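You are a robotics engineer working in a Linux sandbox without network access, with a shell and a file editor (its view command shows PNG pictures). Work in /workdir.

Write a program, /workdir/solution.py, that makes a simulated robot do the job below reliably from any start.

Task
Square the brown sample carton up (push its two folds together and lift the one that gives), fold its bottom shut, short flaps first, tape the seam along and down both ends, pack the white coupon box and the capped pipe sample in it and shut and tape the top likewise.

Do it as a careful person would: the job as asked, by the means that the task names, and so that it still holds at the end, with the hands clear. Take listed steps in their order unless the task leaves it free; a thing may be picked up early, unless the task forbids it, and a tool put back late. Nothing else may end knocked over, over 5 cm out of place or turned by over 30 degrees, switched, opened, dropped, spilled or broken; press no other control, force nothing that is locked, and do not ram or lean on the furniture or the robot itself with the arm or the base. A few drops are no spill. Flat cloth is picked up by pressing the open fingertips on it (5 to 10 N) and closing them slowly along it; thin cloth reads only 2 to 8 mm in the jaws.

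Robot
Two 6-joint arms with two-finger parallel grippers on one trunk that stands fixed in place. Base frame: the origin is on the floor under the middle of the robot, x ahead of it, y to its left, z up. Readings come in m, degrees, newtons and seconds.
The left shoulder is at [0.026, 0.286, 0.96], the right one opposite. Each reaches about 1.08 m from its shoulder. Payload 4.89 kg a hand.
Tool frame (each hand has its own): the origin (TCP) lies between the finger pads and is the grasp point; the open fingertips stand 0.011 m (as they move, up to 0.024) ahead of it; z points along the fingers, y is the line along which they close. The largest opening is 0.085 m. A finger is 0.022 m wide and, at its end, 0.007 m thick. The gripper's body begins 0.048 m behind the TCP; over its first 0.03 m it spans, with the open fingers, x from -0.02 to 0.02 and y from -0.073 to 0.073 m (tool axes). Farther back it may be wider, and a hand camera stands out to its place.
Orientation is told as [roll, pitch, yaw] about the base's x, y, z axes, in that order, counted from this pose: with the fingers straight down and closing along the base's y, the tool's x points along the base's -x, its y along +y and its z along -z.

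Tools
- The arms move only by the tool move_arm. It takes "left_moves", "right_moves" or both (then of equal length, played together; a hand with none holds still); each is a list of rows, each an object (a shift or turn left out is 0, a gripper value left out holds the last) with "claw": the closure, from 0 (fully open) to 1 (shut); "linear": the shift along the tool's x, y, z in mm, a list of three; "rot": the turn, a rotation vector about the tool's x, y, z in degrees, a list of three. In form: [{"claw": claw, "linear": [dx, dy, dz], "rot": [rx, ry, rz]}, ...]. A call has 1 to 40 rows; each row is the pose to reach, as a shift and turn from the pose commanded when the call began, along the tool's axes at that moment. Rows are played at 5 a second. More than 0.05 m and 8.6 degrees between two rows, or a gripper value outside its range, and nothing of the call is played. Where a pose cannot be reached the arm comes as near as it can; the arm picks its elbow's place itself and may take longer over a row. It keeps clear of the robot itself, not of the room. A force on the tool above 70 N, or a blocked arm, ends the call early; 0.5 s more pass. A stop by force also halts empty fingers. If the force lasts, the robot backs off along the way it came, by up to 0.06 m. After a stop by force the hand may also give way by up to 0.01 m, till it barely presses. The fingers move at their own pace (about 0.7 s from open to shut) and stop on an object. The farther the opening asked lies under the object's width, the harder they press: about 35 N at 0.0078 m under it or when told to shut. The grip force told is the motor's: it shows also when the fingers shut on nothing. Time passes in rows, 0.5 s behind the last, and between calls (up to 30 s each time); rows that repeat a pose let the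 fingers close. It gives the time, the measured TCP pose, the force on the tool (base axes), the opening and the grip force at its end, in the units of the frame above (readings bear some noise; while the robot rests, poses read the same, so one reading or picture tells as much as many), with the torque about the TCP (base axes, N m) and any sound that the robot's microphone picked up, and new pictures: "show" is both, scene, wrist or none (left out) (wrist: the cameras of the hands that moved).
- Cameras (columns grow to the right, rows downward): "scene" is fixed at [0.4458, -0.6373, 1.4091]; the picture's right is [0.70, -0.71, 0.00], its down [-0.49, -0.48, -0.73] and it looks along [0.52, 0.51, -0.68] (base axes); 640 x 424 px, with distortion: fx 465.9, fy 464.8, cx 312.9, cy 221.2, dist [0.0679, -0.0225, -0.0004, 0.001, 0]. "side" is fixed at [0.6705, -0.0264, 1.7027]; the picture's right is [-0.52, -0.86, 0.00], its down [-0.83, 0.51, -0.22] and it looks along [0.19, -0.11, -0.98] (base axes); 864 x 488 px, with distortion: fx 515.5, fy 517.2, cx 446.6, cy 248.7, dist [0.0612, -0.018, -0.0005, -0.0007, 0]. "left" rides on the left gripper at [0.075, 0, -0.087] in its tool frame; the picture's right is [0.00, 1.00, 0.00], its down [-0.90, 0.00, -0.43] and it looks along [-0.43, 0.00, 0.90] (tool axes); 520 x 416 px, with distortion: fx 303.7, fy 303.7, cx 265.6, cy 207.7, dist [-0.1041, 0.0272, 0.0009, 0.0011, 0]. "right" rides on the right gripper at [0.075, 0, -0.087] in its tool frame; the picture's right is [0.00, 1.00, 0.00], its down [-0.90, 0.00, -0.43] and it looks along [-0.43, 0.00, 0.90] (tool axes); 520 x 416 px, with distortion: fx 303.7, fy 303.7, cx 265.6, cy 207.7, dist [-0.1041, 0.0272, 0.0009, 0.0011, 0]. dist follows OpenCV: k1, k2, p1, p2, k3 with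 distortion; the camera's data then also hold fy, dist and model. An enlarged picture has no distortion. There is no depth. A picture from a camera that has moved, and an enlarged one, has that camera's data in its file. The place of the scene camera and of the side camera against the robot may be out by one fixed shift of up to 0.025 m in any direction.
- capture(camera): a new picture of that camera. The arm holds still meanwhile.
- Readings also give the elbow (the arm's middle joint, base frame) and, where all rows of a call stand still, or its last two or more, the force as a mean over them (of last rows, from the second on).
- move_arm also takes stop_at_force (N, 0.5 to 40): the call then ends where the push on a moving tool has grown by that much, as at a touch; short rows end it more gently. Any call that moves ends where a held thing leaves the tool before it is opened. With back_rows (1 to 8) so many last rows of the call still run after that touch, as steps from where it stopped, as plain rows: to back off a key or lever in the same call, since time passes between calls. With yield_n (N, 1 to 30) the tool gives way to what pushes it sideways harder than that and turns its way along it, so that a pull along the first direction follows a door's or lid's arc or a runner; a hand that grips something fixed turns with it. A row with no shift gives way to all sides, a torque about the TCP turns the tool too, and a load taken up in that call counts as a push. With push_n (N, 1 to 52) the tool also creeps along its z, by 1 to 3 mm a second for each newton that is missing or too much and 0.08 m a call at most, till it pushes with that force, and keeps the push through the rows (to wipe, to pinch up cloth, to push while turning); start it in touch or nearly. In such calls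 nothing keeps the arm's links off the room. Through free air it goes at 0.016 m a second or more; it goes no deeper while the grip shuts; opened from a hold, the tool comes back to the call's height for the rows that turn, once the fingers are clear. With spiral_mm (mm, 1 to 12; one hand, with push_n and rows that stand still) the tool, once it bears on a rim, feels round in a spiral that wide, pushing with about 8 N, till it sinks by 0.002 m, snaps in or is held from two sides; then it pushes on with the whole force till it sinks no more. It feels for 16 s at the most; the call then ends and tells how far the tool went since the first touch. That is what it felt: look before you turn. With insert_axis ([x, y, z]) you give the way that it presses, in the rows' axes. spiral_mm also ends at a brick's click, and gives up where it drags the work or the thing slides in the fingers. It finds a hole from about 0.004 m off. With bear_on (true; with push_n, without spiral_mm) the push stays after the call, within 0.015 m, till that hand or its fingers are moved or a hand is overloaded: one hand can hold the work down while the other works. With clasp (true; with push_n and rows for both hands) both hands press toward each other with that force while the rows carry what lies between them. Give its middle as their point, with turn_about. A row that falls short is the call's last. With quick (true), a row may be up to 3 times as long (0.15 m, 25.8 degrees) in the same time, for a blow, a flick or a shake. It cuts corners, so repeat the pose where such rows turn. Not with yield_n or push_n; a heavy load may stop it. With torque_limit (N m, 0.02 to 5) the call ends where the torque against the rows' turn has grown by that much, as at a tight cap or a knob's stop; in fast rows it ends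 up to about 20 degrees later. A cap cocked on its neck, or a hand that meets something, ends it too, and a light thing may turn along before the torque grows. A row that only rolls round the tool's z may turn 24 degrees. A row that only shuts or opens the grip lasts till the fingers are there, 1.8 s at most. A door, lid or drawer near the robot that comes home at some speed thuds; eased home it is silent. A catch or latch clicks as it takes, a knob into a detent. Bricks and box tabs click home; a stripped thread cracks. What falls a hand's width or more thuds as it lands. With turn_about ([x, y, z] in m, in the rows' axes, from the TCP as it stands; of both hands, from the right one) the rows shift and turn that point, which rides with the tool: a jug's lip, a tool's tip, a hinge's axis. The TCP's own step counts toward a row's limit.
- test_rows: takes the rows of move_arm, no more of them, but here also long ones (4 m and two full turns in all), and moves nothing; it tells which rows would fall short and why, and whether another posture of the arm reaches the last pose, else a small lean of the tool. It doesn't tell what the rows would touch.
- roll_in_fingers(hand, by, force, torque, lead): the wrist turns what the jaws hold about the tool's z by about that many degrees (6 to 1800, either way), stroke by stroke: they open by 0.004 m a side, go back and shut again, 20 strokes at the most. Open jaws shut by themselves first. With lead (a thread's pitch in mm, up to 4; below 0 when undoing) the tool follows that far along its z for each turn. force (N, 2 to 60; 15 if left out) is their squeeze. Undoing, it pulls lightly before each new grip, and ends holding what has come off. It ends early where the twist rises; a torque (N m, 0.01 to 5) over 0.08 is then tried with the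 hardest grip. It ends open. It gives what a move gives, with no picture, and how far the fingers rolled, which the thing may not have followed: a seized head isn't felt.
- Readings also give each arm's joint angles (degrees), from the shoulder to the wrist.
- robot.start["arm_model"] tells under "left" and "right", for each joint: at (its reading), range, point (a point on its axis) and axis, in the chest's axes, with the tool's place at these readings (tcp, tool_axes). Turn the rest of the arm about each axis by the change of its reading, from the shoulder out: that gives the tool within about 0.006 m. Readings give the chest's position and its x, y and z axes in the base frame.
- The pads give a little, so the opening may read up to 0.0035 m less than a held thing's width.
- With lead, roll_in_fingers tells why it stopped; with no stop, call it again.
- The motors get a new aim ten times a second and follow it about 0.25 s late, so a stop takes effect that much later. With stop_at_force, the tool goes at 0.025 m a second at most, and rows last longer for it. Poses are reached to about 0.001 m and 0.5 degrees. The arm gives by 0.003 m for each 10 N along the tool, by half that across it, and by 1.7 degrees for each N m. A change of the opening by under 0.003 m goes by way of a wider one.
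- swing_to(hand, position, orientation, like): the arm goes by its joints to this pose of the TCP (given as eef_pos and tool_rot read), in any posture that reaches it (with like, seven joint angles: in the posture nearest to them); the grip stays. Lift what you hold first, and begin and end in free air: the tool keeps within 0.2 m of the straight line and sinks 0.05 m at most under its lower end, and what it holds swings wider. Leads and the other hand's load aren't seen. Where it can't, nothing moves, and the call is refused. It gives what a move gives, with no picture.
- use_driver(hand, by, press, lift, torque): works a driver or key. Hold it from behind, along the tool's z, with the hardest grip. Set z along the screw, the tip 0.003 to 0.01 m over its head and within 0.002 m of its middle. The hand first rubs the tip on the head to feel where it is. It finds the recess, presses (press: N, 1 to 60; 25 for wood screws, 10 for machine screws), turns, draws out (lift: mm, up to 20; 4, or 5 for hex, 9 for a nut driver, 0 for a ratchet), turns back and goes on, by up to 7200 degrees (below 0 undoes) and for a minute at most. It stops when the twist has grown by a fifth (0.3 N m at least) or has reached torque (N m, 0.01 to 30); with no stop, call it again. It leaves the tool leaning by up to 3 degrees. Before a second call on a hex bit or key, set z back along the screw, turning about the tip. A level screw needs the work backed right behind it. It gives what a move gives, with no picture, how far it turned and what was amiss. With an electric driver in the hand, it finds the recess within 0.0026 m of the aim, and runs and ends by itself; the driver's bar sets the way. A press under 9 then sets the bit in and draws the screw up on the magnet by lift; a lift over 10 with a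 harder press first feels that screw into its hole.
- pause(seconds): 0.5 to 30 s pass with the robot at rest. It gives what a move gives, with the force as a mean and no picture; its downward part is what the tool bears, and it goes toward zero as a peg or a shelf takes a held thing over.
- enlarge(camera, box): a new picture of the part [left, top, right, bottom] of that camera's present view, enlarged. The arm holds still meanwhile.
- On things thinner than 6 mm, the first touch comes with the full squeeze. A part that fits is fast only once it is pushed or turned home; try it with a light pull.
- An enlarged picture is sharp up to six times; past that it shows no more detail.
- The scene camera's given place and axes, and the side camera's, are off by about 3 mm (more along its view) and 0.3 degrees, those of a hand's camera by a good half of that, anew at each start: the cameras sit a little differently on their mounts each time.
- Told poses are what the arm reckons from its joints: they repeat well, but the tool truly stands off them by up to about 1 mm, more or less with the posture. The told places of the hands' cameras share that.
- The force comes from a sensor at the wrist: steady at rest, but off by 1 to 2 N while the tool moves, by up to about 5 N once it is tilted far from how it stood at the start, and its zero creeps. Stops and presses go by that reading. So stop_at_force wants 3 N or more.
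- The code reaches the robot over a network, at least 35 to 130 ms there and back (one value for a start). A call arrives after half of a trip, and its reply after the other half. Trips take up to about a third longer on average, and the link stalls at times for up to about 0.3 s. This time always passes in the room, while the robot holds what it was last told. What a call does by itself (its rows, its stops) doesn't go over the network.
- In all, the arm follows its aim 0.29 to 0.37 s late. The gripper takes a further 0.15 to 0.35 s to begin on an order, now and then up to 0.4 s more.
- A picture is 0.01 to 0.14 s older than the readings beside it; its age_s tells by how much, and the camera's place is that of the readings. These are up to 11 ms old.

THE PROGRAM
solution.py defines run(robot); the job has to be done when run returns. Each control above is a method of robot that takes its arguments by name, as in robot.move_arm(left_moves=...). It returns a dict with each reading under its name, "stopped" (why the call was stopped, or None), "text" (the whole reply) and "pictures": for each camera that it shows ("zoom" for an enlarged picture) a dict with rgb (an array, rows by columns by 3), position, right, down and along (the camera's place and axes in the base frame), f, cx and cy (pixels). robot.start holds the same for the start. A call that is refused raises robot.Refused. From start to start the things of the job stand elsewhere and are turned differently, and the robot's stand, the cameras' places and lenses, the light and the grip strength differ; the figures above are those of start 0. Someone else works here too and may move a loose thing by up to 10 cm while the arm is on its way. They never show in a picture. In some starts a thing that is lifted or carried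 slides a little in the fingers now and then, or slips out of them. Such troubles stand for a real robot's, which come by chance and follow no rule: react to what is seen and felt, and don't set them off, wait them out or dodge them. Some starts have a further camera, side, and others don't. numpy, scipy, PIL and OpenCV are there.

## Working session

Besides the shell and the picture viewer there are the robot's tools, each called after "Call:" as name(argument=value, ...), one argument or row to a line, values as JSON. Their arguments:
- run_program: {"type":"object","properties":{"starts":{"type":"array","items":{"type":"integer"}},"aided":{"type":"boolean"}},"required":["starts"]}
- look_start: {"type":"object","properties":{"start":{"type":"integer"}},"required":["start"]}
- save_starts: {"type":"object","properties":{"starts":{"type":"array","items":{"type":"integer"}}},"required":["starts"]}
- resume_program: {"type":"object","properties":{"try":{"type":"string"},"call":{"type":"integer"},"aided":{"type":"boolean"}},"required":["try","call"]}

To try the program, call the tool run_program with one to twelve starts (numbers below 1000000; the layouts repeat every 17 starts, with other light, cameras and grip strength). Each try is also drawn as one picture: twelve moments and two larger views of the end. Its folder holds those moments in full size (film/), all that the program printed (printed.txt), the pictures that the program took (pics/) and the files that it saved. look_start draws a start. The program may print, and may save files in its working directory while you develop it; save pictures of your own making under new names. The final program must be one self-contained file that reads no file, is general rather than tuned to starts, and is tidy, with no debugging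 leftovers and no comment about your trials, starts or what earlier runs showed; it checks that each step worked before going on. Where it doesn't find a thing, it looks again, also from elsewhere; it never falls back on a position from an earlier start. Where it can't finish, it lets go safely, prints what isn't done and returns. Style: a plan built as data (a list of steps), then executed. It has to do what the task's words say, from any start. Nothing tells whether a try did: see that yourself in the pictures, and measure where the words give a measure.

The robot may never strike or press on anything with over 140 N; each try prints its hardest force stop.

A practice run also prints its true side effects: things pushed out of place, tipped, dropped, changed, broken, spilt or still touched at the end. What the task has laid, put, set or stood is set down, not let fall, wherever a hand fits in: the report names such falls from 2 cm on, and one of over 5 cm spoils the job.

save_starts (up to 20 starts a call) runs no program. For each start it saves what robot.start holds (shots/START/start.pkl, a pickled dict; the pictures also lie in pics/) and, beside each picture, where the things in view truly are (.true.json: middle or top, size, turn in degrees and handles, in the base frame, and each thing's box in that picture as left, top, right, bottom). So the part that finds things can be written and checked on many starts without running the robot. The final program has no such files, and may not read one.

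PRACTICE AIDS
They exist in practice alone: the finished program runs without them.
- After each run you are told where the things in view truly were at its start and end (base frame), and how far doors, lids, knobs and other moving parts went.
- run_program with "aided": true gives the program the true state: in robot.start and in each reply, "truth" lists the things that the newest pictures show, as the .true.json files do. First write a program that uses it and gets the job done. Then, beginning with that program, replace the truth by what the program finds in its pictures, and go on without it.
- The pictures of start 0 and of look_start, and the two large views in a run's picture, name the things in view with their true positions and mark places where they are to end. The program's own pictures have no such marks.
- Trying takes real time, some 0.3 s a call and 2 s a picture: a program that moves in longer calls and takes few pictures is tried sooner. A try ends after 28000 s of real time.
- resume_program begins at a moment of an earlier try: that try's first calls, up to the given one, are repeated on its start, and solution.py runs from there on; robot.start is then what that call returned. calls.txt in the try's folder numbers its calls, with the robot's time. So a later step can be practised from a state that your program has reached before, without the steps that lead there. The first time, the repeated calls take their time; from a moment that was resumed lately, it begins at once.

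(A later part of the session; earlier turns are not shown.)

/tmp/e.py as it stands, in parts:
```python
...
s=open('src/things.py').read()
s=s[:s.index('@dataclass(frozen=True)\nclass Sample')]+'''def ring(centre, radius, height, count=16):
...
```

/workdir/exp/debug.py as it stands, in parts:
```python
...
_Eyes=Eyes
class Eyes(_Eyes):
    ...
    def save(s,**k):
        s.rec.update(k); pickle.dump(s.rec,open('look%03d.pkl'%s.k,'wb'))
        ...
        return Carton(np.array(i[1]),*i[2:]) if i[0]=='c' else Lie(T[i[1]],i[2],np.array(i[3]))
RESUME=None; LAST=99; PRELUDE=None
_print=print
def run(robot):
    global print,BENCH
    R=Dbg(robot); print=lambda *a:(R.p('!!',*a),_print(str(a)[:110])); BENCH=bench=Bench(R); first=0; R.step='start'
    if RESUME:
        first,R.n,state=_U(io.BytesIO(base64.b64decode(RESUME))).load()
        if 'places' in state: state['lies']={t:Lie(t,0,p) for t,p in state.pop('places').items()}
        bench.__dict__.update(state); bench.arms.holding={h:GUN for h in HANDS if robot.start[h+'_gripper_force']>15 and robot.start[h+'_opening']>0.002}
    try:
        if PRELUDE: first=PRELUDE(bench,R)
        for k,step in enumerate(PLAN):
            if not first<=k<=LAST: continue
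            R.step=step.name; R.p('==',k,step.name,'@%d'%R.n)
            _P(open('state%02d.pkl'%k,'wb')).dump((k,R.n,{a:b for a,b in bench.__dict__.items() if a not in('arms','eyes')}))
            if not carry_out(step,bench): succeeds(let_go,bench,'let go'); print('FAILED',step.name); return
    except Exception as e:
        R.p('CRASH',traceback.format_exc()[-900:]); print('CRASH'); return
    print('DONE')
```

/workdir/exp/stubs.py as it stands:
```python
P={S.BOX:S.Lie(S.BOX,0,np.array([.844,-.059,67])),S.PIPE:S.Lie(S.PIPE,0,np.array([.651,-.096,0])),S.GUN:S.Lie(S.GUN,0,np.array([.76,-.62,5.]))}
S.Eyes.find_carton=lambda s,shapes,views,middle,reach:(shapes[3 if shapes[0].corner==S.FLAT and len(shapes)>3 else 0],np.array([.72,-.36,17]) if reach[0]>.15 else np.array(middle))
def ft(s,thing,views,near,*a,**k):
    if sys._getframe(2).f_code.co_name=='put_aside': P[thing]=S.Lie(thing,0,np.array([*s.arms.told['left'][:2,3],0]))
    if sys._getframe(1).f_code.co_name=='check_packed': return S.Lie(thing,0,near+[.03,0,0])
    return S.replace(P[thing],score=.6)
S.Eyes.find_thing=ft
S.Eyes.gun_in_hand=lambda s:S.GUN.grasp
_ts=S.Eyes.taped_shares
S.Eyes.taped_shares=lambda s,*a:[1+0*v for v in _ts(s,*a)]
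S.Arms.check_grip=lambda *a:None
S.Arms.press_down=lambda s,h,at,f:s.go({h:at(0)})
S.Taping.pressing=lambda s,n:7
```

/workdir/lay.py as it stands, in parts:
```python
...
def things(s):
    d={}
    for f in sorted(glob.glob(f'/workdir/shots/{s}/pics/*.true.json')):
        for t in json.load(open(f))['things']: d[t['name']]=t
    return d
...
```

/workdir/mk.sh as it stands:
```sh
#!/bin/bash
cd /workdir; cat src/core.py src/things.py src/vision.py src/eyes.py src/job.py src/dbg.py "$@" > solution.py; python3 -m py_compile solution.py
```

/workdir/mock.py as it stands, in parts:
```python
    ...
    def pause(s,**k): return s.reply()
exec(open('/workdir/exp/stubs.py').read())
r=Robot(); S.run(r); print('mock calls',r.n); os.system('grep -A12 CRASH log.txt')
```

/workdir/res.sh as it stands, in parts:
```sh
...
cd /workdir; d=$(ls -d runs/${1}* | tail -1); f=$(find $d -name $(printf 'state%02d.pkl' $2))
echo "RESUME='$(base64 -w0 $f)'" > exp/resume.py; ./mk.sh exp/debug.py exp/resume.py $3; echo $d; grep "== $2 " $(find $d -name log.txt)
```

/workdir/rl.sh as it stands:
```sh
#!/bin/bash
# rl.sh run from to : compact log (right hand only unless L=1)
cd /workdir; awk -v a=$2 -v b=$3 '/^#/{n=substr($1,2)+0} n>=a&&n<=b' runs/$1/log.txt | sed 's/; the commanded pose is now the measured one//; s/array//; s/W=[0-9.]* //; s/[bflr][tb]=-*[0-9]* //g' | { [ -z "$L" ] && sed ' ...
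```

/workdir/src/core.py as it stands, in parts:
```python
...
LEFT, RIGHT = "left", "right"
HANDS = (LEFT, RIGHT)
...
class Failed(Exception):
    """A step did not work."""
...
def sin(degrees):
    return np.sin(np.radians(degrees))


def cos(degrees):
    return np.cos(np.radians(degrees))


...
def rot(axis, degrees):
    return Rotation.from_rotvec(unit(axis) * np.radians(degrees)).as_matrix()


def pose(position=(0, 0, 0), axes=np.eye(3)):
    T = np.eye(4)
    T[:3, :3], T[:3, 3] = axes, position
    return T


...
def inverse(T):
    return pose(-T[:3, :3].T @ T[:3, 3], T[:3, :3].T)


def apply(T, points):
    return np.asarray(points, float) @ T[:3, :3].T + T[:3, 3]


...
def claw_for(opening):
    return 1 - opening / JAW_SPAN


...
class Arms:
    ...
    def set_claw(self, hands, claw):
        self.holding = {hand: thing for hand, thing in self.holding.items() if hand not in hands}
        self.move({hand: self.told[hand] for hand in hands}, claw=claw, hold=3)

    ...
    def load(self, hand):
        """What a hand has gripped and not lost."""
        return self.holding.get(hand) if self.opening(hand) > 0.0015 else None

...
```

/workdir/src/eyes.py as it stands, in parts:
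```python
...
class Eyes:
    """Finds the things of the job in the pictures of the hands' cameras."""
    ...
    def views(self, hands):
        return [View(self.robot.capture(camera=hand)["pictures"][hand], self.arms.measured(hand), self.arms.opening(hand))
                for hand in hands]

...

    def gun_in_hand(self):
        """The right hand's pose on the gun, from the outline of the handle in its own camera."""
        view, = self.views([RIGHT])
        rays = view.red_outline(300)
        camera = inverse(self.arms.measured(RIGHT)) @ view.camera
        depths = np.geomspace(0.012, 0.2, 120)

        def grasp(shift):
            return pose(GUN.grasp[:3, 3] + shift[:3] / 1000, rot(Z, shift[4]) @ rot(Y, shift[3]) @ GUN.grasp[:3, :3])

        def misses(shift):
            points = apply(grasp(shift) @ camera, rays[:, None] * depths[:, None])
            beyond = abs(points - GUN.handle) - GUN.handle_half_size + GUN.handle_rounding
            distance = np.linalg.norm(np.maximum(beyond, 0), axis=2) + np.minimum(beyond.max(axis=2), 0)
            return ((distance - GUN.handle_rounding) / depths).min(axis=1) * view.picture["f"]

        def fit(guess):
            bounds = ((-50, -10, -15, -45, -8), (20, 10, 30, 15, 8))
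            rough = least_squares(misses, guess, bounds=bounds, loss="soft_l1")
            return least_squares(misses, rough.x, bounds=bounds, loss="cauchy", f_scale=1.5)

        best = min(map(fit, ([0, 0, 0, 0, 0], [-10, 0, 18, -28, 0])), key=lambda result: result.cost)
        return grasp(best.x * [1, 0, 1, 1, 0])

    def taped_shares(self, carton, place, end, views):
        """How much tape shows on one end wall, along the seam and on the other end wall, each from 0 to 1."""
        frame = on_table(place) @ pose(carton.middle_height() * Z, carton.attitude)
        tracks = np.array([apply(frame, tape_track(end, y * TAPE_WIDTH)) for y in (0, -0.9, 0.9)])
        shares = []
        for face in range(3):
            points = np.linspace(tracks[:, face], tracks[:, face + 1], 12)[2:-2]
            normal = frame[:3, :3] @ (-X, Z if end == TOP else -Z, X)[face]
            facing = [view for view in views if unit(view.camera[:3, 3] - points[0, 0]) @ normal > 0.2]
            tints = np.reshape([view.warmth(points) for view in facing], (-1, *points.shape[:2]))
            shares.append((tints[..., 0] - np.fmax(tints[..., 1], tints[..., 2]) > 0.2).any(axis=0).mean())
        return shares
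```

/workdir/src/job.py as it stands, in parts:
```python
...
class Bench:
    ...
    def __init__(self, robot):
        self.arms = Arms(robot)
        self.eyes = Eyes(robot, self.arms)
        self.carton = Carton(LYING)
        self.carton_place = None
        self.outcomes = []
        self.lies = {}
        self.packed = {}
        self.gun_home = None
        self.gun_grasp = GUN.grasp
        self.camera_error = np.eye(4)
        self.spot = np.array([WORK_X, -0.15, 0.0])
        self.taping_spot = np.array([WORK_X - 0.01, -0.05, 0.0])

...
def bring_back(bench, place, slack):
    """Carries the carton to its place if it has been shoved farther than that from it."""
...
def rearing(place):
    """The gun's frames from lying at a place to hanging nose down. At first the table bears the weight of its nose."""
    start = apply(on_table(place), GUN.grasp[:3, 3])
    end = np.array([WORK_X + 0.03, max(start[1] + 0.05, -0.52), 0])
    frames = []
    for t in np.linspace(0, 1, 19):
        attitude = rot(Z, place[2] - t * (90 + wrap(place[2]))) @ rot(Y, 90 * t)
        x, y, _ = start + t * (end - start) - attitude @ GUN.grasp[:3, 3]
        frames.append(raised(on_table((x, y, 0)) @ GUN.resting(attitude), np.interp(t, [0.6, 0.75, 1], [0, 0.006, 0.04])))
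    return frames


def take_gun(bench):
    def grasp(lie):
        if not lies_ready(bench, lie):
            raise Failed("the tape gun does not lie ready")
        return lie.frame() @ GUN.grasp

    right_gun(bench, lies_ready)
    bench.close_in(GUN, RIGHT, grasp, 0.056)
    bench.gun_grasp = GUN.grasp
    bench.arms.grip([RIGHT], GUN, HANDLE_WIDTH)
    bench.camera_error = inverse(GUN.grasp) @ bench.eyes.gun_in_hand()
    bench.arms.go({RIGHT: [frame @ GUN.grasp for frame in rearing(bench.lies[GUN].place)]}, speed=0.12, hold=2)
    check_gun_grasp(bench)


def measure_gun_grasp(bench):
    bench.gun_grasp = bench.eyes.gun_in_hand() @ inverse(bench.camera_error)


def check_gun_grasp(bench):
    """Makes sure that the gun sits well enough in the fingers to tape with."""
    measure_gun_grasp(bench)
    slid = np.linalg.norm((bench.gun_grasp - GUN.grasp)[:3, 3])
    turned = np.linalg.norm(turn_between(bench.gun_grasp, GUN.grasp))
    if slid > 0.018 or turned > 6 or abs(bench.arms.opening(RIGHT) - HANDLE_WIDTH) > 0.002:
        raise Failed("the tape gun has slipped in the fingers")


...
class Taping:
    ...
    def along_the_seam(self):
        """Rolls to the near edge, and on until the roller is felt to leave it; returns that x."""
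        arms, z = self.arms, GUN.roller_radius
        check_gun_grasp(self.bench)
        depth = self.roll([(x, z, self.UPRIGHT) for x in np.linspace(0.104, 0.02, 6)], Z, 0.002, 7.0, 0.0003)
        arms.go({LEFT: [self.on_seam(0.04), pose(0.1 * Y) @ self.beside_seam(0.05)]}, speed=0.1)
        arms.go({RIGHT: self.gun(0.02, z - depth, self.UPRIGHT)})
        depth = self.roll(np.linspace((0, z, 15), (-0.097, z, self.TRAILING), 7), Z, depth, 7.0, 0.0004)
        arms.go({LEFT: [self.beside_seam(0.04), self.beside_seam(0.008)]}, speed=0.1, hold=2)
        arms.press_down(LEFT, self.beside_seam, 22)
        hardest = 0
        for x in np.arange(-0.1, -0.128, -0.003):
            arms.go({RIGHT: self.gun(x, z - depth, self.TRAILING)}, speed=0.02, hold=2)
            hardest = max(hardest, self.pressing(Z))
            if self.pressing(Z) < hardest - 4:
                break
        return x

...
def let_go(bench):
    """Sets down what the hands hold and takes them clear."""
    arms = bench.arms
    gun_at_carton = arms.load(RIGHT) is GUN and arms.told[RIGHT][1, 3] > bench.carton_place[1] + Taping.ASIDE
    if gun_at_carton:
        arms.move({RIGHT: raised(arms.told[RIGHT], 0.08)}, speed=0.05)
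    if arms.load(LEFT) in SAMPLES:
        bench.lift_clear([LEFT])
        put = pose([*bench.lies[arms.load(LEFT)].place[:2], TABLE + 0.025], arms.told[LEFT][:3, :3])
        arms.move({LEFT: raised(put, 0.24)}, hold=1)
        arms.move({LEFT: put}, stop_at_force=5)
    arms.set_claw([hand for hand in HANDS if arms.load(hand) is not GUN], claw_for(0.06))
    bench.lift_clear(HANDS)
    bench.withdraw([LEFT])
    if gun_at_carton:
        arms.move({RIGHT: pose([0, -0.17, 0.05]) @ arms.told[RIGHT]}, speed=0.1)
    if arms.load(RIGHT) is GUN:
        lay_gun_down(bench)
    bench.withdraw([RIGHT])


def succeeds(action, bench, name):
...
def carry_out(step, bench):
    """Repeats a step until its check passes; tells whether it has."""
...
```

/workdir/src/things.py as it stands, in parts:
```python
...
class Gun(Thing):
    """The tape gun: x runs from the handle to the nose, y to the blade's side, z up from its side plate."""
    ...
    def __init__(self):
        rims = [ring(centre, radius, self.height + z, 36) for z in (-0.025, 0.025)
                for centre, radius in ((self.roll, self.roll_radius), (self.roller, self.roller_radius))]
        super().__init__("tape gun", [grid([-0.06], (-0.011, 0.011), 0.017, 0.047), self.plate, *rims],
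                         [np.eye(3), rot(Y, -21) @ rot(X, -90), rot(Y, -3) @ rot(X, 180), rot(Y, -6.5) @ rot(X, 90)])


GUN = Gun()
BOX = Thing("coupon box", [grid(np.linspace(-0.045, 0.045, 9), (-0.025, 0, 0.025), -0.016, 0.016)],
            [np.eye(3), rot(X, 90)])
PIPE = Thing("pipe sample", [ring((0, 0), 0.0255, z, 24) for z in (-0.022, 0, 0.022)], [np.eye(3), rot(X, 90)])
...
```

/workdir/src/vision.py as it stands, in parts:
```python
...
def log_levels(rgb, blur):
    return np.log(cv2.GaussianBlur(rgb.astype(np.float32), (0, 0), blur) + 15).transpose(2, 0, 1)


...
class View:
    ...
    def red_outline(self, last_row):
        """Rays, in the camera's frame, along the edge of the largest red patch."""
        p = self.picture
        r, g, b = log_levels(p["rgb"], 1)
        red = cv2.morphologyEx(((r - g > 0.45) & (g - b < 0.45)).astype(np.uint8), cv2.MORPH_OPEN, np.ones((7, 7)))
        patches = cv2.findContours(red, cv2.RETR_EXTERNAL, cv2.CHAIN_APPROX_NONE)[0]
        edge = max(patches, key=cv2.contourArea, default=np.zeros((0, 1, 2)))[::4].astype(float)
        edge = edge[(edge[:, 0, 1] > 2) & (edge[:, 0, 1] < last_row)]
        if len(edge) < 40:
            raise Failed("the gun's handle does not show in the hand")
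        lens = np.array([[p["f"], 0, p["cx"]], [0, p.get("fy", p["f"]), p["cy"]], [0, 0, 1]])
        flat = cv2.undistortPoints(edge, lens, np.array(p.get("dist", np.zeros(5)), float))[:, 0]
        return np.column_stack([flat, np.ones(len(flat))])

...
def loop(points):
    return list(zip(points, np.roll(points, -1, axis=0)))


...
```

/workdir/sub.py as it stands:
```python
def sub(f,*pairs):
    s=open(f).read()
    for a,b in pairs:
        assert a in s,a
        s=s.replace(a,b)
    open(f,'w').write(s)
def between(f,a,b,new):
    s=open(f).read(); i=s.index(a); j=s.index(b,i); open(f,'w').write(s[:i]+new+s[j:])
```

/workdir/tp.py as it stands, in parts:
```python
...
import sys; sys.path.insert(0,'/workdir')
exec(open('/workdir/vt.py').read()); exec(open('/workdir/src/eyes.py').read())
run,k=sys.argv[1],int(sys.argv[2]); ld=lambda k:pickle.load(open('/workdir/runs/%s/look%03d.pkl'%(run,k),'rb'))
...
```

View /workdir/v/b.png

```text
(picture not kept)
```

```bash
cd /workdir && nproc && cat > /tmp/h4.py <<'EOF'
import sys,glob,pickle,cv2,numpy as np
src=''.join(open('/workdir/src/%s.py'%n).read() for n in('core','things','vision'))
exec(src)
np.set_printoptions(precision=1,suppress=True,linewidth=200)
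def outline(p,last,thr=.45):
    r,g,b=log_levels(p['rgb'],1)
    red=cv2.morphologyEx(((r-g>thr)&(g-b<0.45)).astype(np.uint8),cv2.MORPH_OPEN,np.ones((7,7)))
    c=max(cv2.findContours(red,cv2.RETR_EXTERNAL,cv2.CHAIN_APPROX_NONE)[0],key=cv2.contourArea)
    m=cv2.fillConvexPoly(red*0,cv2.convexHull(c),1)
    e=cv2.findContours(m,cv2.RETR_EXTERNAL,cv2.CHAIN_APPROX_NONE)[0][0][::4].astype(float)
    e=e[(e[:,0,1]>2)&(e[:,0,1]<last)&(e[:,0,0]>2)&(e[:,0,0]<517)]
    K=np.array([[p['f'],0,p['cx']],[0,p.get('fy',p['f']),p['cy']],[0,0,1]])
    f=cv2.undistortPoints(e,K,np.array(p.get('dist',np.zeros(5)),float))[:,0]
    return np.column_stack([f,np.ones(len(f))])
def grasp(s): return pose(GUN.grasp[:3,3]+s[:3]/1000, rot(Z,s[4])@rot(Y,s[3])@GUN.grasp[:3,:3])
def misses(s,rays,camera,f,near,handle=GUN.handle,half=GUN.handle_half_size,rd=GUN.handle_rounding):
    depths=np.geomspace(near,0.2,100)
    points=apply(grasp(s)@camera,rays[:,None]*depths[:,None])
    beyond=abs(points-handle)-half+rd
    d=np.linalg.norm(np.maximum(beyond,0),axis=2)+np.minimum(beyond.max(axis=2),0)
    return ((d-rd)/depths).min(axis=1)*f
def cam(p): return inverse(p['tool'])@pose(p['position'],np.column_stack([p[k] for k in('right','down','along')]))
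def err(g,p,t):
    G=g@inverse(p['tool']); h,c=apply(G,t['handles'][0]),apply(G,t['centre']); return np.array([h[0]*1000,(h+(c-h)*2.52)[2]*1000-29])
D=pickle.load(open('/tmp/held.pkl','rb'))
if __name__=='__main__':
  for n,p,t in D:
    if n not in ['040_start19:0%d'%k for k in(21,23,24,30,47)]+['040_start23:0%d'%k for k in(58,59,65,67)]+['040_start21:022']: continue
    rays=outline(p,300); o=[]
    for near in (.012,.015,.017,.018,.019,.02,.022):
        r=least_squares(misses,np.zeros(5),args=(rays,cam(p),p['f'],near),loss='soft_l1'); o.append('%d'%r.cost)
    r=least_squares(lambda s:misses(s,rays,cam(p),p['f'],s[5]/1000),[0,0,0,0,0,19],loss='soft_l1')
    print(n,*o,r.x,round(r.cost),err(grasp(r.x*[1,0,1,1,0,0]),p,t),'nominal',err(GUN.grasp,p,t))
EOF
python3 /tmp/h4.py
```

```text
2
040_start19:021 68 89 377 775 1207 1656 2566 [ 2.7  0.4 -0.3  0.8 -0.5 13.3] 68 [-0.3 -3.4] nominal [-3.  -0.5]
040_start19:023 544 542 673 1572 2457 3302 1325 [ 3.8  0.4 -2.4 -0.8  0.3 16.1] 170 [ 0.4 -9.2] nominal [-3.4 -9.6]
040_start19:024 760 637 659 862 908 984 1063 [ 2.6 -3.3 -4.1 -0.3 -3.  16.2] 269 [  0.5 -13.8] nominal [ -2.1 -10.7]
040_start19:030 237 237 132 313 886 723 809 [-1.3  6.5 -2.4 -2.   3.9 17.3] 117 [-0.9 -7. ] nominal [  0.5 -11.3]
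040_start19:047 138 137 111 180 626 758 669 [-1.9  9.6 -0.4 -3.5  6.5 17.4] 100 [-1.1 -1.5] nominal [  0.9 -13. ]
040_start21:022 46 46 46 42 40 202 768 [ 0.8 -0.4  1.5  1.5 -0.6 18. ] 42 [-3.6 -3.3] nominal [-4.3  0.2]
040_start23:058 53 60 223 568 958 1372 2226 [ 3.   1.  -0.4  1.1  0.8 14. ] 53 [-0.3 -4.6] nominal [-3.3 -0.6]
040_start23:059 327 328 443 411 419 421 494 [  0.9   1.5 -12.2   3.5   1.1  16.5] 173 [ -0.5 -38.2] nominal [ -1.7 -14.5]
040_start23:065 125 126 107 98 349 715 569 [-3.5 13.5 -2.  -2.8  8.6 17.7] 87 [-0.6 -6.3] nominal [  3.  -13.8]
040_start23:067 113 112 105 115 87 289 688 [-3.6  2.9 -1.5 -4.9  1.3 17.6] 98 [-0.4 -3. ] nominal [  3.6 -18.3]
```

```bash
cd /workdir && cat > /tmp/h5.py <<'EOF'
import sys; sys.path.insert(0,'/tmp')
from h4 import *
S=[(n,p,t,outline(p,300)) for n,p,t in D if n[:3] in('039','040')]
def fit(p,rays,mean,w,near):
    c=cam(p)
    f=lambda s:np.r_[np.arcsinh(misses(s,rays,c,p['f'],near)),(s-mean)*w]
    return least_squares(f,mean+.01,x_scale=1,diff_step=None)
def ev(w,near,v=False):
    E=[]
    for n,p,t,rays in S:
        if p['tool'][2,3]<.79: r=fit(p,rays,np.zeros(5),np.array([.3,.3,.3,30,30]),near); cal=r.x; tag='cal'
        else: r=fit(p,rays,cal,np.array(w),near); tag=''
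        e=err(grasp((r.x-cal)*[1,0,1,1,0]),p,t)
        if not tag: E.append(e)
        if v and (v>1 or abs(e[1])>4.5 or abs(e[0])>6): print(n,tag,r.x-cal*(not tag),round(r.cost),e,'nom',err(GUN.grasp,p,t))
    E=np.array(E); print(w,near,'rms',np.sqrt((E**2).mean(0)),'mean',E.mean(0),'max',abs(E).max(0),len(E),flush=True)
ev([.3,3,1,.3,1],.0165)
ev([.3,3,3,.3,1],.0165,1)
ev([.3,3,3,.3,1],.012)
EOF
time python3 /tmp/h5.py
```

```text
[0.3, 3, 1, 0.3, 1] 0.0165 rms [2.8 5.8] mean [-0.7 -4.8] max [ 4.8 11.9] 85
039_start12:005  [ 0.  -0.2  2.9  8.8  0. ] 219 [  1.4 -23.9] nom [3.  3.1]
039_start12:031  [-0.2 -0.6 -1.4  1.4 -0.1] 47 [ 0.5 -8.4] nom [ 0.7 -2.2]
039_start12:032  [-0.1 -0.1 -1.   1.2  0.2] 34 [ 0.3 -5.9] nom [ 0.5 -1. ]
039_start12:033  [-0.2 -0.6 -1.4  1.1 -0. ] 39 [ 0.1 -6. ] nom [ 0.4 -0.7]
039_start12:034  [-0.5  0.5 -1.4  0.7 -1. ] 221 [ 0.5 -6.8] nom [ 1.  -3.1]
039_start12:035  [-0.5  0.1 -0.6  0.1  0.8] 43 [ 0.7 -5.3] nom [ 1.2 -4.3]
040_start11:024  [-0.5  0.2 -0.1  1.2 -0.2] 51 [ 4.2 -4.5] nom [ 4.7 -0.2]
040_start11:025  [-1.   0.7 -1.   1.6 -0.1] 69 [ 3.7 -6.9] nom [ 4.7 -0.2]
040_start11:055 cal [-5.5 -0.6  2.   0.   0. ] 65 [6.3 2.5] nom [6.3 2.5]
040_start19:022  [-0.1 -0.4 -1.1 -2.   0.5] 199 [-2.6 -4.6] nom [ -2.5 -10.3]
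040_start20:026  [ 0.1 -2.2 -1.   1.8 -0.3] 115 [-0.5 -5.6] nom [-0.5  1.5]
040_start20:028  [-0.1 -1.8 -1.5  1.  -0.7] 66 [-1.2 -7.3] nom [-1.  -2.5]
040_start20:058  [-7.9 -1.9  2.2  5.2  0.8] 161 [  2.9 -15.2] nom [11.3  1.1]
040_start20:059  [-7.8 -1.6  2.5  5.1  1. ] 158 [  2.6 -13.7] nom [11.  2.]
040_start20:060  [-8.1 -2.   2.4  4.4 -0.9] 171 [  2.4 -12.9] nom [11.   0.4]
040_start20:061  [-8.6 -1.5  2.5  3.8  1.1] 173 [  2.5 -11.1] nom [11.6  0.2]
040_start23:067  [-2.7  0.1  0.4 -6.5  0.2] 95 [0.6 4.5] nom [  3.6 -18.3]
040_start24:024  [-0.1 -0.3 -1.9  1.6 -0. ] 52 [-3.3 -4.6] nom [-3.2  2.5]
040_start24:025  [-0.9  0.2 -1.9  1.6 -0.1] 147 [-2.9 -6.4] nom [-2.   0.9]
[0.3, 3, 3, 0.3, 1] 0.0165 rms [2.8 5.2] mean [-0.6 -2.9] max [ 4.8 23.9] 85
[0.3, 3, 3, 0.3, 1] 0.012 rms [3.  5.3] mean [-0.7 -2.9] max [ 6.3 23.7] 85
real	1m14.734s
user	1m14.454s
sys	0m0.488s
```

```bash
cd /workdir && cat > /tmp/h5.py <<'EOF'
import sys; sys.path.insert(0,'/tmp')
from h4 import *
def fit(p,rays,mean,w,near):
    c=cam(p)
    f=lambda s:np.r_[np.arcsinh(misses(s,rays,c,p['f'],near)),(s-mean)*w]
    return least_squares(f,mean+.01,x_scale=1,ftol=1e-4)
def ev(w,near,last=300,thr=.45,v=False):
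    E=[]
    for n,p,t in D:
        if n[:3] not in('039','040'): continue
        rays=outline(p,last,thr)
        if p['tool'][2,3]<.79: r=fit(p,rays,np.zeros(5),np.array([.3,.3,.3,1,1]),near); cal=r.x; tag='cal'
        else: r=fit(p,rays,cal,np.array(w),near); tag=''
        e=err(grasp((r.x-cal)*[1,0,1,1,0]),p,t)
        if not tag: E.append(e)
        if v and (v>1 or abs(e[1])>4.5): print(n,tag,r.x-cal*(not tag),round(r.cost),e,'nom',err(GUN.grasp,p,t))
    E=np.array(E); print(w,near,last,thr,'rms',np.sqrt((E**2).mean(0)),'mean',E.mean(0),'max',abs(E).max(0),len(E),flush=True)
ev([.3,3,1,.3,1],.0165,v=1)
ev([.3,1,1,.3,1],.0165,thr=.35)
ev([.3,1,1.5,.3,1],.0165,last=250)
ev([.3,1,1.5,1,1],.015)
EOF
time python3 /tmp/h5.py
```

```text
039_start12:005  [-1.1  0.7  8.6  5.   0.6] 142 [ 1.  -5.2] nom [3.  3.1]
039_start12:034  [-0.5  1.2 -1.2  0.5 -0.5] 199 [ 0.5 -5.8] nom [ 1.  -3.1]
040_start11:025  [-0.9  1.  -0.7  1.4  0.1] 65 [ 3.8 -5.9] nom [ 4.7 -0.2]
040_start19:046  [-1.1 -0.3  0.6 -4.8 -0.4] 125 [-0.9  5.4] nom [  0.1 -11.4]
040_start19:047  [-1.2  0.4  0.8 -5.4  1.6] 122 [-0.3  6.1] nom [  0.9 -13. ]
040_start22:024  [-0.8 -1.   0.8 -2.9 -0.7] 45 [-3.2  6.3] nom [-2.3 -4.2]
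040_start22:025  [-0.8 -0.2 -0.2 -2.5  1.1] 81 [-2.5  4.9] nom [-1.7 -3.3]
040_start22:056  [-0.4 -0.6  0.8 -3.6 -0.5] 48 [-1.4  5.4] nom [-0.9 -7.6]
040_start23:028  [-1.4  0.3  0.7 -6.1  1.2] 77 [2.6 6.6] nom [  4.1 -15. ]
040_start23:030  [-2.6 -0.1  0.2 -7.1  1.5] 63 [2.3 7. ] nom [  5.2 -18. ]
040_start23:059  [-2.6  0.3 -3.5 -2.7  0.2] 152 [-4.5 -9.2] nom [ -1.7 -14.5]
040_start23:066  [-1.6  0.3  0.2 -5.2  0.9] 102 [1.2 5.7] nom [  2.9 -12.1]
040_start23:067  [-2.4  0.1  2.5 -7.9  0.2] 98 [ 0.8 11.3] nom [  3.6 -18.3]
040_start23:073  [-2.   0.4 -3.6 -2.6  1.1] 170 [-3.8 -7.9] nom [ -1.7 -12.8]
040_start23:081  [-2.1  0.2  1.3 -6.4  0.6] 78 [0.6 5.1] nom [  2.6 -17.9]
040_start23:082  [-2.9  0.2  0.4 -6.7  1.9] 57 [0.4 5.2] nom [  3.4 -18.2]
040_start24:025  [-0.5  0.1 -1.6  1.6 -0. ] 116 [-2.5 -6. ] nom [-2.   0.9]
040_start24:026  [-0.5  0.7 -2.7  1.  -0.5] 154 [-3.1 -6.9] nom [-2.6 -0.9]
[0.3, 3, 1, 0.3, 1] 0.0165 300 0.45 rms [2.7 3.6] mean [-0.5  0. ] max [ 4.6 11.3] 85
[0.3, 1, 1, 0.3, 1] 0.0165 300 0.35 rms [2.8 6.2] mean [-0.5 -0.7] max [ 4.8 15.1] 85
[0.3, 1, 1.5, 0.3, 1] 0.0165 250 0.45 rms [2.8 4.1] mean [-0.5 -0.2] max [ 4.7 12.3] 85
[0.3, 1, 1.5, 1, 1] 0.015 300 0.45 rms [2.8 3.2] mean [-0.5 -0.2] max [5.3 7.6] 85
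real	1m7.017s
user	1m3.397s
sys	0m1.635s
```

```bash
cd /workdir && cat > /tmp/ed2.py <<'EOF'
import sys; sys.path.insert(0,'/workdir')
from sub import *
sub('src/vision.py',('''        edge = max(patches, key=cv2.contourArea, default=np.zeros((0, 1, 2)))[::4].astype(float)
        edge = edge[(edge[:, 0, 1] > 2) & (edge[:, 0, 1] < last_row)]
        if len(edge) < 40:
''','''        hull = cv2.convexHull(max(patches, key=cv2.contourArea, default=np.zeros((1, 1, 2), np.int32)))[:, 0]
        edge = np.vstack([np.linspace(a, b, 1 + abs(b - a).max()) for a, b in loop(hull)])[::4]
        edge = edge[(edge > 2).all(axis=1) & (edge < (red.shape[1] - 3, last_row)).all(axis=1), None]
        if len(edge) < 40:
'''),('''along the edge of the largest red patch''','''along the convex outline of the largest red patch'''))
between('src/eyes.py','    def gun_in_hand','    def taped_shares','''    def hand_on_gun(self, as_gripped=None):
        """The right hand's shift on the gun (see Gun.shifted_grasp), from the handle's outline in its own camera.

        The outline leaves some play, so the fit leans toward the shift that was seen when the gun was gripped.
        """
        view, = self.views([RIGHT])
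        rays = view.red_outline(300)
        camera = inverse(self.arms.measured(RIGHT)) @ view.camera
        depths = np.geomspace(0.015, 0.2, 100)
        guess, pull = (np.zeros(5), [0.3, 0.3, 0.3, 1, 1]) if as_gripped is None else (as_gripped, [0.3, 1, 1.5, 1, 1])

        def misses(shift):
            points = apply(GUN.shifted_grasp(shift) @ camera, rays[:, None] * depths[:, None])
            beyond = abs(points - GUN.handle) - GUN.handle_half_size + GUN.handle_rounding
            distance = np.linalg.norm(np.maximum(beyond, 0), axis=2) + np.minimum(beyond.max(axis=2), 0)
            pixels = ((distance - GUN.handle_rounding) / depths).min(axis=1) * view.picture["f"]
            return np.concatenate([np.arcsinh(pixels), (shift - guess) * pull])

        return least_squares(misses, guess, ftol=1e-4).x

''')
sub('src/things.py',('''rot(Y, -6.5) @ rot(X, 90)])
''','''rot(Y, -6.5) @ rot(X, 90)])

    def shifted_grasp(self, shift):
        """The grasp moved by so many mm along the gun's x, y and z, and turned by degrees about its y and z."""
        return pose(self.grasp[:3, 3] + shift[:3] / 1000, rot(Z, shift[4]) @ rot(Y, shift[3]) @ self.grasp[:3, :3])
'''))
sub('src/job.py',('self.camera_error = np.eye(4)','self.as_gripped = None'),
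('bench.camera_error = inverse(GUN.grasp) @ bench.eyes.gun_in_hand()','bench.as_gripped = bench.eyes.hand_on_gun()'),
('''    bench.gun_grasp = bench.eyes.gun_in_hand() @ inverse(bench.camera_error)
''','''    """Notes how far the gun has slid and pivoted between the pads since it was gripped."""
    slip = bench.eyes.hand_on_gun(bench.as_gripped) - bench.as_gripped
    bench.gun_grasp = GUN.shifted_grasp(slip * [1, 0, 1, 1, 0])
'''),('turned > 6','turned > 8'),('[0.6, 0.75, 1]','[0.7, 0.8, 1]'))
between('exp/debug.py','    def gun_in_hand','    def taped_shares','''    def hand_on_gun(s,cal=None):
        x=_Eyes.hand_on_gun(s,cal); s.save(kind='held'); t=s.robot.truth.get('red tape gun'); e=None; d=x*0 if cal is None else x-cal
        if t:
            G=GUN.shifted_grasp(d*[1,0,1,1,0])@inverse(s.arms.measured(RIGHT)); h,c=apply(G,t['handles'][0]),apply(G,t['centre']); e=np.round([h[0]*1000,(h+(c-h)*2.52)[2]*1000-29])
        s.robot.p('  look%d grasp'%s.k,'cal' if cal is None else d[[0,2,3]].round(),'e',e); return x
''')
sub('exp/stubs.py',('S.Eyes.gun_in_hand=lambda s:S.GUN.grasp','S.Eyes.hand_on_gun=lambda s,c=None:np.zeros(5)'))
EOF
python3 /tmp/ed2.py && cat > /tmp/h6.py <<'EOF'
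import pickle,numpy as np
exec(''.join(open('/workdir/src/%s.py'%n).read() for n in('core','things','vision','eyes')))
np.set_printoptions(precision=1,suppress=True,linewidth=200)
class A:
    def capture(s,camera): return dict(pictures={camera:p})
    def measured(s,h): return p['tool']
    def opening(s,h): return p['opening']
def err(g):
    G=g@inverse(p['tool']); h,c=apply(G,t['handles'][0]),apply(G,t['centre']); return np.array([h[0]*1000,(h+(c-h)*2.52)[2]*1000-29])
e=Eyes(A(),A()); E=[]; k=0
for n,p,t in pickle.load(open('/tmp/held.pkl','rb')):
    if n[:3] in('039','040'):
        if p['tool'][2,3]<.79: cal=e.hand_on_gun(); continue
        E.append(err(GUN.shifted_grasp((e.hand_on_gun(cal)-cal)*[1,0,1,1,0])))
    elif err(GUN.grasp)[1]<-20:
        k+=1
        if k%8 and err(GUN.grasp)[1]>-50: continue
        try: x=e.hand_on_gun(np.zeros(5)); print(n,x,err(GUN.shifted_grasp(x*[1,0,1,1,0])),err(GUN.grasp))
        except Failed as f: print(n,f,err(GUN.grasp))
E=np.array(E); print(np.sqrt((E**2).mean(0)),abs(E).max(0))
EOF
python3 /tmp/h6.py
```

```text
032_start1:038 [ 0.  -2.1 -0.   1.7 -4.1] [  14.6 -103.8] [ 14.4 -98.4]
034_start2:022 [-13.6   0.7  -0.2  -6.5  -0. ] [1.4 0.3] [ 15.3 -23. ]
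034_start5:019 [-10.9   0.8  -1.1  -7.5   0.4] [-1.1 -1.8] [ 10.2 -27.2]
034_start6:017 [ 0.   1.2 -1.2  1.8  1.2] [  14.7 -112.5] [  14.7 -105.6]
034_start6:018 [ 0.   0.5 -0.8  0.8  0.5] [  15.4 -119. ] [  15.4 -115.8]
037_start9:015 [-11.5   1.3   0.   -7.6  -0.7] [-2.2  4.1] [  9.8 -22.5]
037_start9:062 [-11.5   1.5   0.1  -8.3  -0.4] [-2.2 -1.1] [  9.8 -30.4]
038_start11:030 [-15.4  -0.3  -0.3  -6.8  -0.2] [-0.3  4.3] [ 15.6 -20. ]
038_start11:047 [-16.    0.6   0.4  -8.8  -0.3] [-1.3 -7.7] [ 15.  -39.9]
038_start11:086 [-16.3   0.6   0.   -7.3  -0.3] [-1.1  2.7] [ 15.7 -23.8]
038_start11:107 [-16.9   0.3  -0.4  -7.   -0.5] [-1.9 -2.1] [ 15.4 -27.2]
038_start11:133 [-14.4   0.5  -0.5  -6.8  -0.3] [-1. -0.] [ 13.9 -23.6]
038_start12:023 [ 0.  -0.8 -1.2  2.1 -1.3] [ 15.  -92.1] [ 14.8 -83.8]
038_start13:024 [-14.2   0.6   0.1  -5.9  -0.5] [-4.1 -2.3] [ 10.6 -23.3]
038_start14:024 [-7.8 -1.6  0.3 -7.8  0.4] [1.6 1.4] [  9.9 -26.4]
038_start16:055 [-15.2  -0.5   1.5  -5.9  -0.6] [-2.2 -2.2] [ 13.4 -24.6]
038_start17:026 [-8.8  0.7 -0.2 -6.8 -0.9] [-2.  -1.7] [  7.2 -24.9]
038_start18:060 [-11.    0.2   0.3  -7.9   0.1] [0.6 2.7] [ 12.  -25.6]
[2.8 3.2] [5.3 8. ]
```

```bash
cd /workdir && python3 - <<'EOF'
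from sub import *
sub('src/eyes.py',('''        return least_squares(misses, guess, ftol=1e-4).x
''','''        fit = least_squares(misses, guess, ftol=1e-4)
        if np.median(abs(fit.fun)) > np.arcsinh(6):
            raise Failed("the gun's handle lies askew in the hand")
        return fit.x
'''))
EOF
python3 /tmp/h6.py | grep -v "\] \[.*\] \["; ./rl.sh 040_start20 48 70; ./rl.sh 040_start23 17 40 | grep look; L=1 ./rl.sh 040_start19 120 150
```

```text
032_start1:038 the gun's handle lies askew in the hand [ 14.4 -98.4]
034_start6:017 the gun's handle lies askew in the hand [  14.7 -105.6]
034_start6:018 the gun's handle lies askew in the hand [  15.4 -115.8]
038_start12:023 the gun's handle lies askew in the hand [ 14.8 -83.8]
#48  L[675,195,1060] F[0.2,-0.1,-0.3] o85.2 C[701,-291,742] y-73 t0
  look12 pipe sample (0, ([0.805, 0.195, 0.   ])) [0.68, 0.54] err (array([-1.,  1.,  0.]), -160.0, 0) 0.2s
== 2 slide the flat carton between the hands @50
#51 R[650,-500,1060] F[0.0,-0.2,-0.1] o85.2 C[701,-291,742] y-73 t0
#52 R[635,-250,1160] F[-1.0,-1.6,-1.3] o85.2 C[701,-291,742] y-73 t0
  look13 carton [ 0.723  -0.361  17.3264] [0.43] 2.0 (0.0, 0.0) (0.0, 0.0) err (([-0.3,  1.6, -0.2]), -73.0, 0) 0.4s
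#55 R[763,-496,828] F[-1.4,-1.3,-1.4] o0.0 g27 C[701,-291,742] y-73 t0
#56 R[763,-496,790] F[-1.8,-1.2,-1.4] o0.0 C[701,-291,742] y-73 t0
#57 R[763,-496,778] F[-2.1,0.0,8.5] o0.0 C[701,-291,742] y-73 t0
#58 R[733,-269,778] F[-0.2,-6.0,6.4] o0.0 C[731,-76,742] y-92 t0
#59 R[732,-268,1040] F[-1.2,-1.2,-2.2] o0.0 C[731,-76,742] y-92 t0
#60 R[635,-250,1160] F[-1.3,-1.9,-1.8] o85.2 C[731,-76,742] y-92 t0
  look14 carton [ 0.729  -0.15   -1.6987] [0.43] 2.0 (0.0, 0.0) (0.0, 0.0) err (([ 0.2,  0.9, -0.2]), -92.0, 0) 1.1s
!! Trouble at 'slide the flat carton between the hands': the flat carton is not on the work spot
#63 R[635,-250,1160] F[-1.2,-1.3,-2.0] o85.2 C[731,-76,742] y-92 t0
#64 R[635,-250,1160] F[-1.1,-1.2,-1.7] o85.2 C[731,-76,742] y-92 t0
  look15 carton [ 0.728  -0.15   -2.0384] [0.43] 2.0 (0.0, 0.0) (0.0, 0.0) err (([-0.3,  0.9, -0.2]), -92.0, 0) 0.4s
#67 R[720,-294,829] F[-1.7,-1.3,-1.3] o0.0 g24 C[731,-76,742] y-92 t0
#68 R[720,-294,790] F[-1.1,-1.6,-1.9] o0.0 C[731,-76,742] y-92 t0
#69 R[720,-294,778] F[-2.4,-1.1,7.5] o0.0 C[731,-76,742] y-92 t0
#70 R[731,-271,778] F[-3.2,-6.3,6.5] o0.0 C[735,-52,742] y-90 t0
  look7 coupon box (0, ([  0.855 ,   0.112 , -15.0311])) [0.52, 0.4] err (array([ 1., -1.,  0.]), -15.0, 0) 1.0s
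  look9 pipe sample (0, ([0.783, 0.18 , 0.   ])) [0.67, 0.55] err (array([-0., -2.,  0.]), -20.0, 0) 0.2s
  look10 coupon box (0, ([  0.855 ,   0.113 , -16.0332])) [0.56, 0.38] err (array([ 1., -0.,  0.]), -15.0, 0) 0.7s
#120  L[675,-52,933] F[-0.8,0.9,24.9] o86.3 R[852,-55,1069] F[5.0,-1.2,-4.0] o22.0 C[727,25,866] y179 t90
#121  L[675,-52,933] F[-1.0,0.7,25.1] o86.3 R[849,-55,1069] F[5.7,-1.2,-5.3] o22.0 | heard: rip C[727,25,866] y179 t90
#122  L[675,-52,933] F[-1.0,0.8,24.7] o86.3 R[848,-55,1069] F[6.3,-0.6,-3.7] o22.0 C[727,25,866] y179 t90
#123  L[675,-52,933] F[-0.8,1.1,25.0] o86.3 R[847,-55,1069] F[6.4,-0.9,-4.5] o22.4 C[727,25,866] y179 t90
#124  L[675,-52,933] F[-0.9,0.9,24.8] o86.3 R[847,-55,1082] F[6.7,-1.2,-6.0] o22.4 | heard: rip C[727,25,866] y179 t90
#125  L[675,-52,933] F[-1.2,0.7,24.9] o86.3 R[846,-56,1095] F[6.5,-1.5,-4.2] o22.4 | heard: rip C[727,25,866] y179 t90
#126  L[675,-52,933] F[-1.1,1.2,24.9] o86.3 R[846,-56,1108] F[7.4,0.1,-2.8] o22.4 C[727,25,866] y179 t90
#127  L[675,-52,933] F[-0.6,1.0,24.5] o86.3 R[843,-54,1126] F[0.9,0.1,-4.4] o22.0 C[727,25,866] y179 t90
  look24 held [ -4.7   0.  -15.1] 6.5 err [ -6.3 -46.8]
!! Trouble at 'tape the bottom': the tape gun has slipped in the fingers
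#129  L[675,-52,933] F[-0.4,0.6,24.6] o86.8 R[842,-55,1206] F[0.8,-0.7,-4.7] o22.0 | heard: snap C[727,25,866] y179 t90
#130  L[674,-52,939] F[-5.5,2.5,34.5] o65.2 R[842,-55,1207] F[1.8,-0.4,-4.8] o22.0 C[727,21,866] y179 t90
#131  L[676,-52,998] F[-0.5,1.2,0.6] o60.0 R[843,-54,1204] F[2.0,-0.2,-6.1] o22.0 | stopped in row 3 (left hand): the held thing left the tool C[727,22,866] y179 t90
#132  L[675,-52,1039] F[0.0,0.7,0.3] o60.0 R[843,-55,1206] F[1.8,-1.0,-4.5] o22.0 C[727,22,866] y179 t90
#133  L[634,150,1159] F[-0.3,0.5,-0.4] o85.3 R[843,-55,1206] F[2.3,-0.8,-3.8] o22.0 C[727,22,866] y179 t90
#134  R[842,-225,1256] F[1.3,-0.3,-4.2] o22.0 C[727,22,866] y179 t90
#135  R[764,-398,991] F[1.5,-0.8,-4.0] o22.0 C[727,22,866] y179 t90
#136  R[784,-464,772] F[0.0,-0.5,-3.8] o22.0 C[727,22,866] y179 t90
#137  R[784,-464,772] F[-0.3,-0.3,0.4] o55.5 C[727,22,866] y179 t90
#138  R[783,-465,1042] F[0.1,0.3,0.2] o55.5 C[727,22,866] y179 t90
#139  R[784,-464,1042] F[0.1,-0.2,0.1] o55.5 C[727,22,866] y179 t90
#140  R[634,-250,1161] F[1.0,0.7,0.5] o85.3 C[727,22,866] y179 t90
#141  L[634,150,1159] F[-0.1,0.6,-0.5] o85.3 R[634,-251,1161] F[1.4,0.1,0.2] o85.3 C[727,22,866] y179 t90
#142  L[635,150,1159] F[-0.5,0.6,-0.2] o85.3 R[636,-250,1160] F[1.4,-0.4,0.7] o85.3 C[727,22,866] y179 t90
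  look25 carton [ 0.725  -0.056  -1.6628] [0.2, 0.23] 90.0 (90.0, 50.0) (0.0, 0.0) err (([ 0.2, -1.2, -0.5]), 179.0, 90) 1.6s
!! Trouble at 'tape the bottom': the carton does not have the shape that it should
#145  R[636,-250,1160] F[0.9,-0.2,0.9] o85.3 C[727,22,866] y179 t90
#146  R[705,-436,1060] F[0.3,-0.4,0.2] o85.3 C[727,22,866] y179 t90
  look27 tape gun (0, ([ 0.741 , -0.474 ,  9.5632])) [0.61] err (array([ 1.7, -0.6,  0. ]), 9.0, 0) 1.5s
#149  R[782,-467,849] F[0.2,-0.5,1.4] o56.4 C[727,22,866] y179 t90
  look28 tape gun (0, ([ 0.741 , -0.473 ,  9.2643])) [0.47] err (array([ 1.9, -0.1,  0. ]), 9.0, 0) 3.0sTraceback (most recent call last):
  File "/tmp/h6.py", line 14, in <module>
    E.append(err(GUN.shifted_grasp((e.hand_on_gun(cal)-cal)*[1,0,1,1,0])))
                                    ~~~~~~~~~~~~~^^^^^
  File "<string>", line 646, in hand_on_gun
Failed: the gun's handle lies askew in the hand
```

```bash
cd /workdir && cat > /tmp/h7.py <<'EOF'
exec(open('/tmp/h6.py').read().split('e=Eyes')[0])
_ls=least_squares
def least_squares(*a,**k):
    r=_ls(*a,**k); M.append((round(float(np.sinh(np.median(abs(r.fun)))),1),n,round(err(GUN.grasp)[1]),r.x)); r.fun=r.fun*0; return r
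M=[]; e=Eyes(A(),A())
for n,p,t in pickle.load(open('/tmp/held.pkl','rb')):
    if n[:3] in('039','040'):
        if p['tool'][2,3]<.79: cal=e.hand_on_gun()
        else: e.hand_on_gun(cal)
    elif err(GUN.grasp)[1]<-50: e.hand_on_gun(np.zeros(5))
for m in sorted(M,key=lambda m:m[0])[-11:]: print(*m)
EOF
python3 /tmp/h7.py
```

```text
1.7 040_start19:038 -6 [ 0.   1.1 -3.9 -0.5 -0.2]
1.8 040_start19:030 -11 [-1.2  1.4 -1.3 -2.5  0.9]
2.2 040_start19:022 -10 [ 2.1  0.3 -1.3 -1.2  0.2]
2.6 040_start19:023 -10 [ 2.2  0.2 -2.  -1.1  0.2]
3.4 040_start19:024 -11 [ 1.6  0.2 -3.2 -0.8 -0.9]
6.3 040_start23:073 -13 [ 1.6  0.1 -2.3 -2.2  0.4]
6.7 040_start23:059 -14 [ 1.4  1.1 -1.6 -2.7  0.7]
30.5 034_start6:017 -106 [ 0.   1.2 -1.2  1.8  1.2]
31.4 034_start6:018 -116 [ 0.   0.5 -0.8  0.8  0.5]
35.9 032_start1:038 -98 [ 0.  -2.1 -0.   1.7 -4.1]
35.9 038_start12:023 -84 [ 0.  -0.8 -1.2  2.1 -1.3]
```

```bash
cd /workdir && python3 - <<'EOF'
from sub import *
sub('src/eyes.py',('np.arcsinh(6)','np.arcsinh(15)'))
sub('src/job.py',('''        arms, z = self.arms, GUN.roller_radius
        check_gun_grasp(self.bench)
''','''        arms, z = self.arms, GUN.roller_radius
        measure_gun_grasp(self.bench)
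'''),('''    arms.set_claw([hand for hand in HANDS if arms.load(hand) is not GUN], claw_for(0.06))
''','''    to_open = [hand for hand in HANDS if arms.load(hand) is not GUN and arms.opening(hand) < 0.06]
    if to_open:
        arms.set_claw(to_open, claw_for(0.06))
'''))
sub('exp/debug.py',("            if not carry_out(step,bench)","            if BEFORE: BEFORE(bench,R,k)\n            if not carry_out(step,bench)"),("PRELUDE=None","PRELUDE=None; BEFORE=None"))
EOF
cat > exp/shove.py <<'EOF'
def BEFORE(bench,R,k):
    rng=np.random.default_rng(int(abs(bench.gun_home[1])*1e4)+k) if k else None
    if k in(5,6,7,8,10,11,12,13,15,17,18):
        a=rng.uniform(-120,20); d=rng.uniform(.05,.09); old=bench.carton_place.copy()
        off=np.array([d*cos(a),d*sin(a),rng.uniform(-8,8)]); R.p('!! shove',off)
        if not succeeds(lambda b:bring_back(b,old+off,0),bench,'shove'): let_go(bench)
        bench.carton_place=old
EOF
./mk.sh exp/debug.py exp/shove.py && python3 mock.py
```

```text
  reach right ['stand_up', 'go', 'move'] [ 0.5803 -0.2576  0.7921] 0.016
('DONE',)
mock calls 365
```

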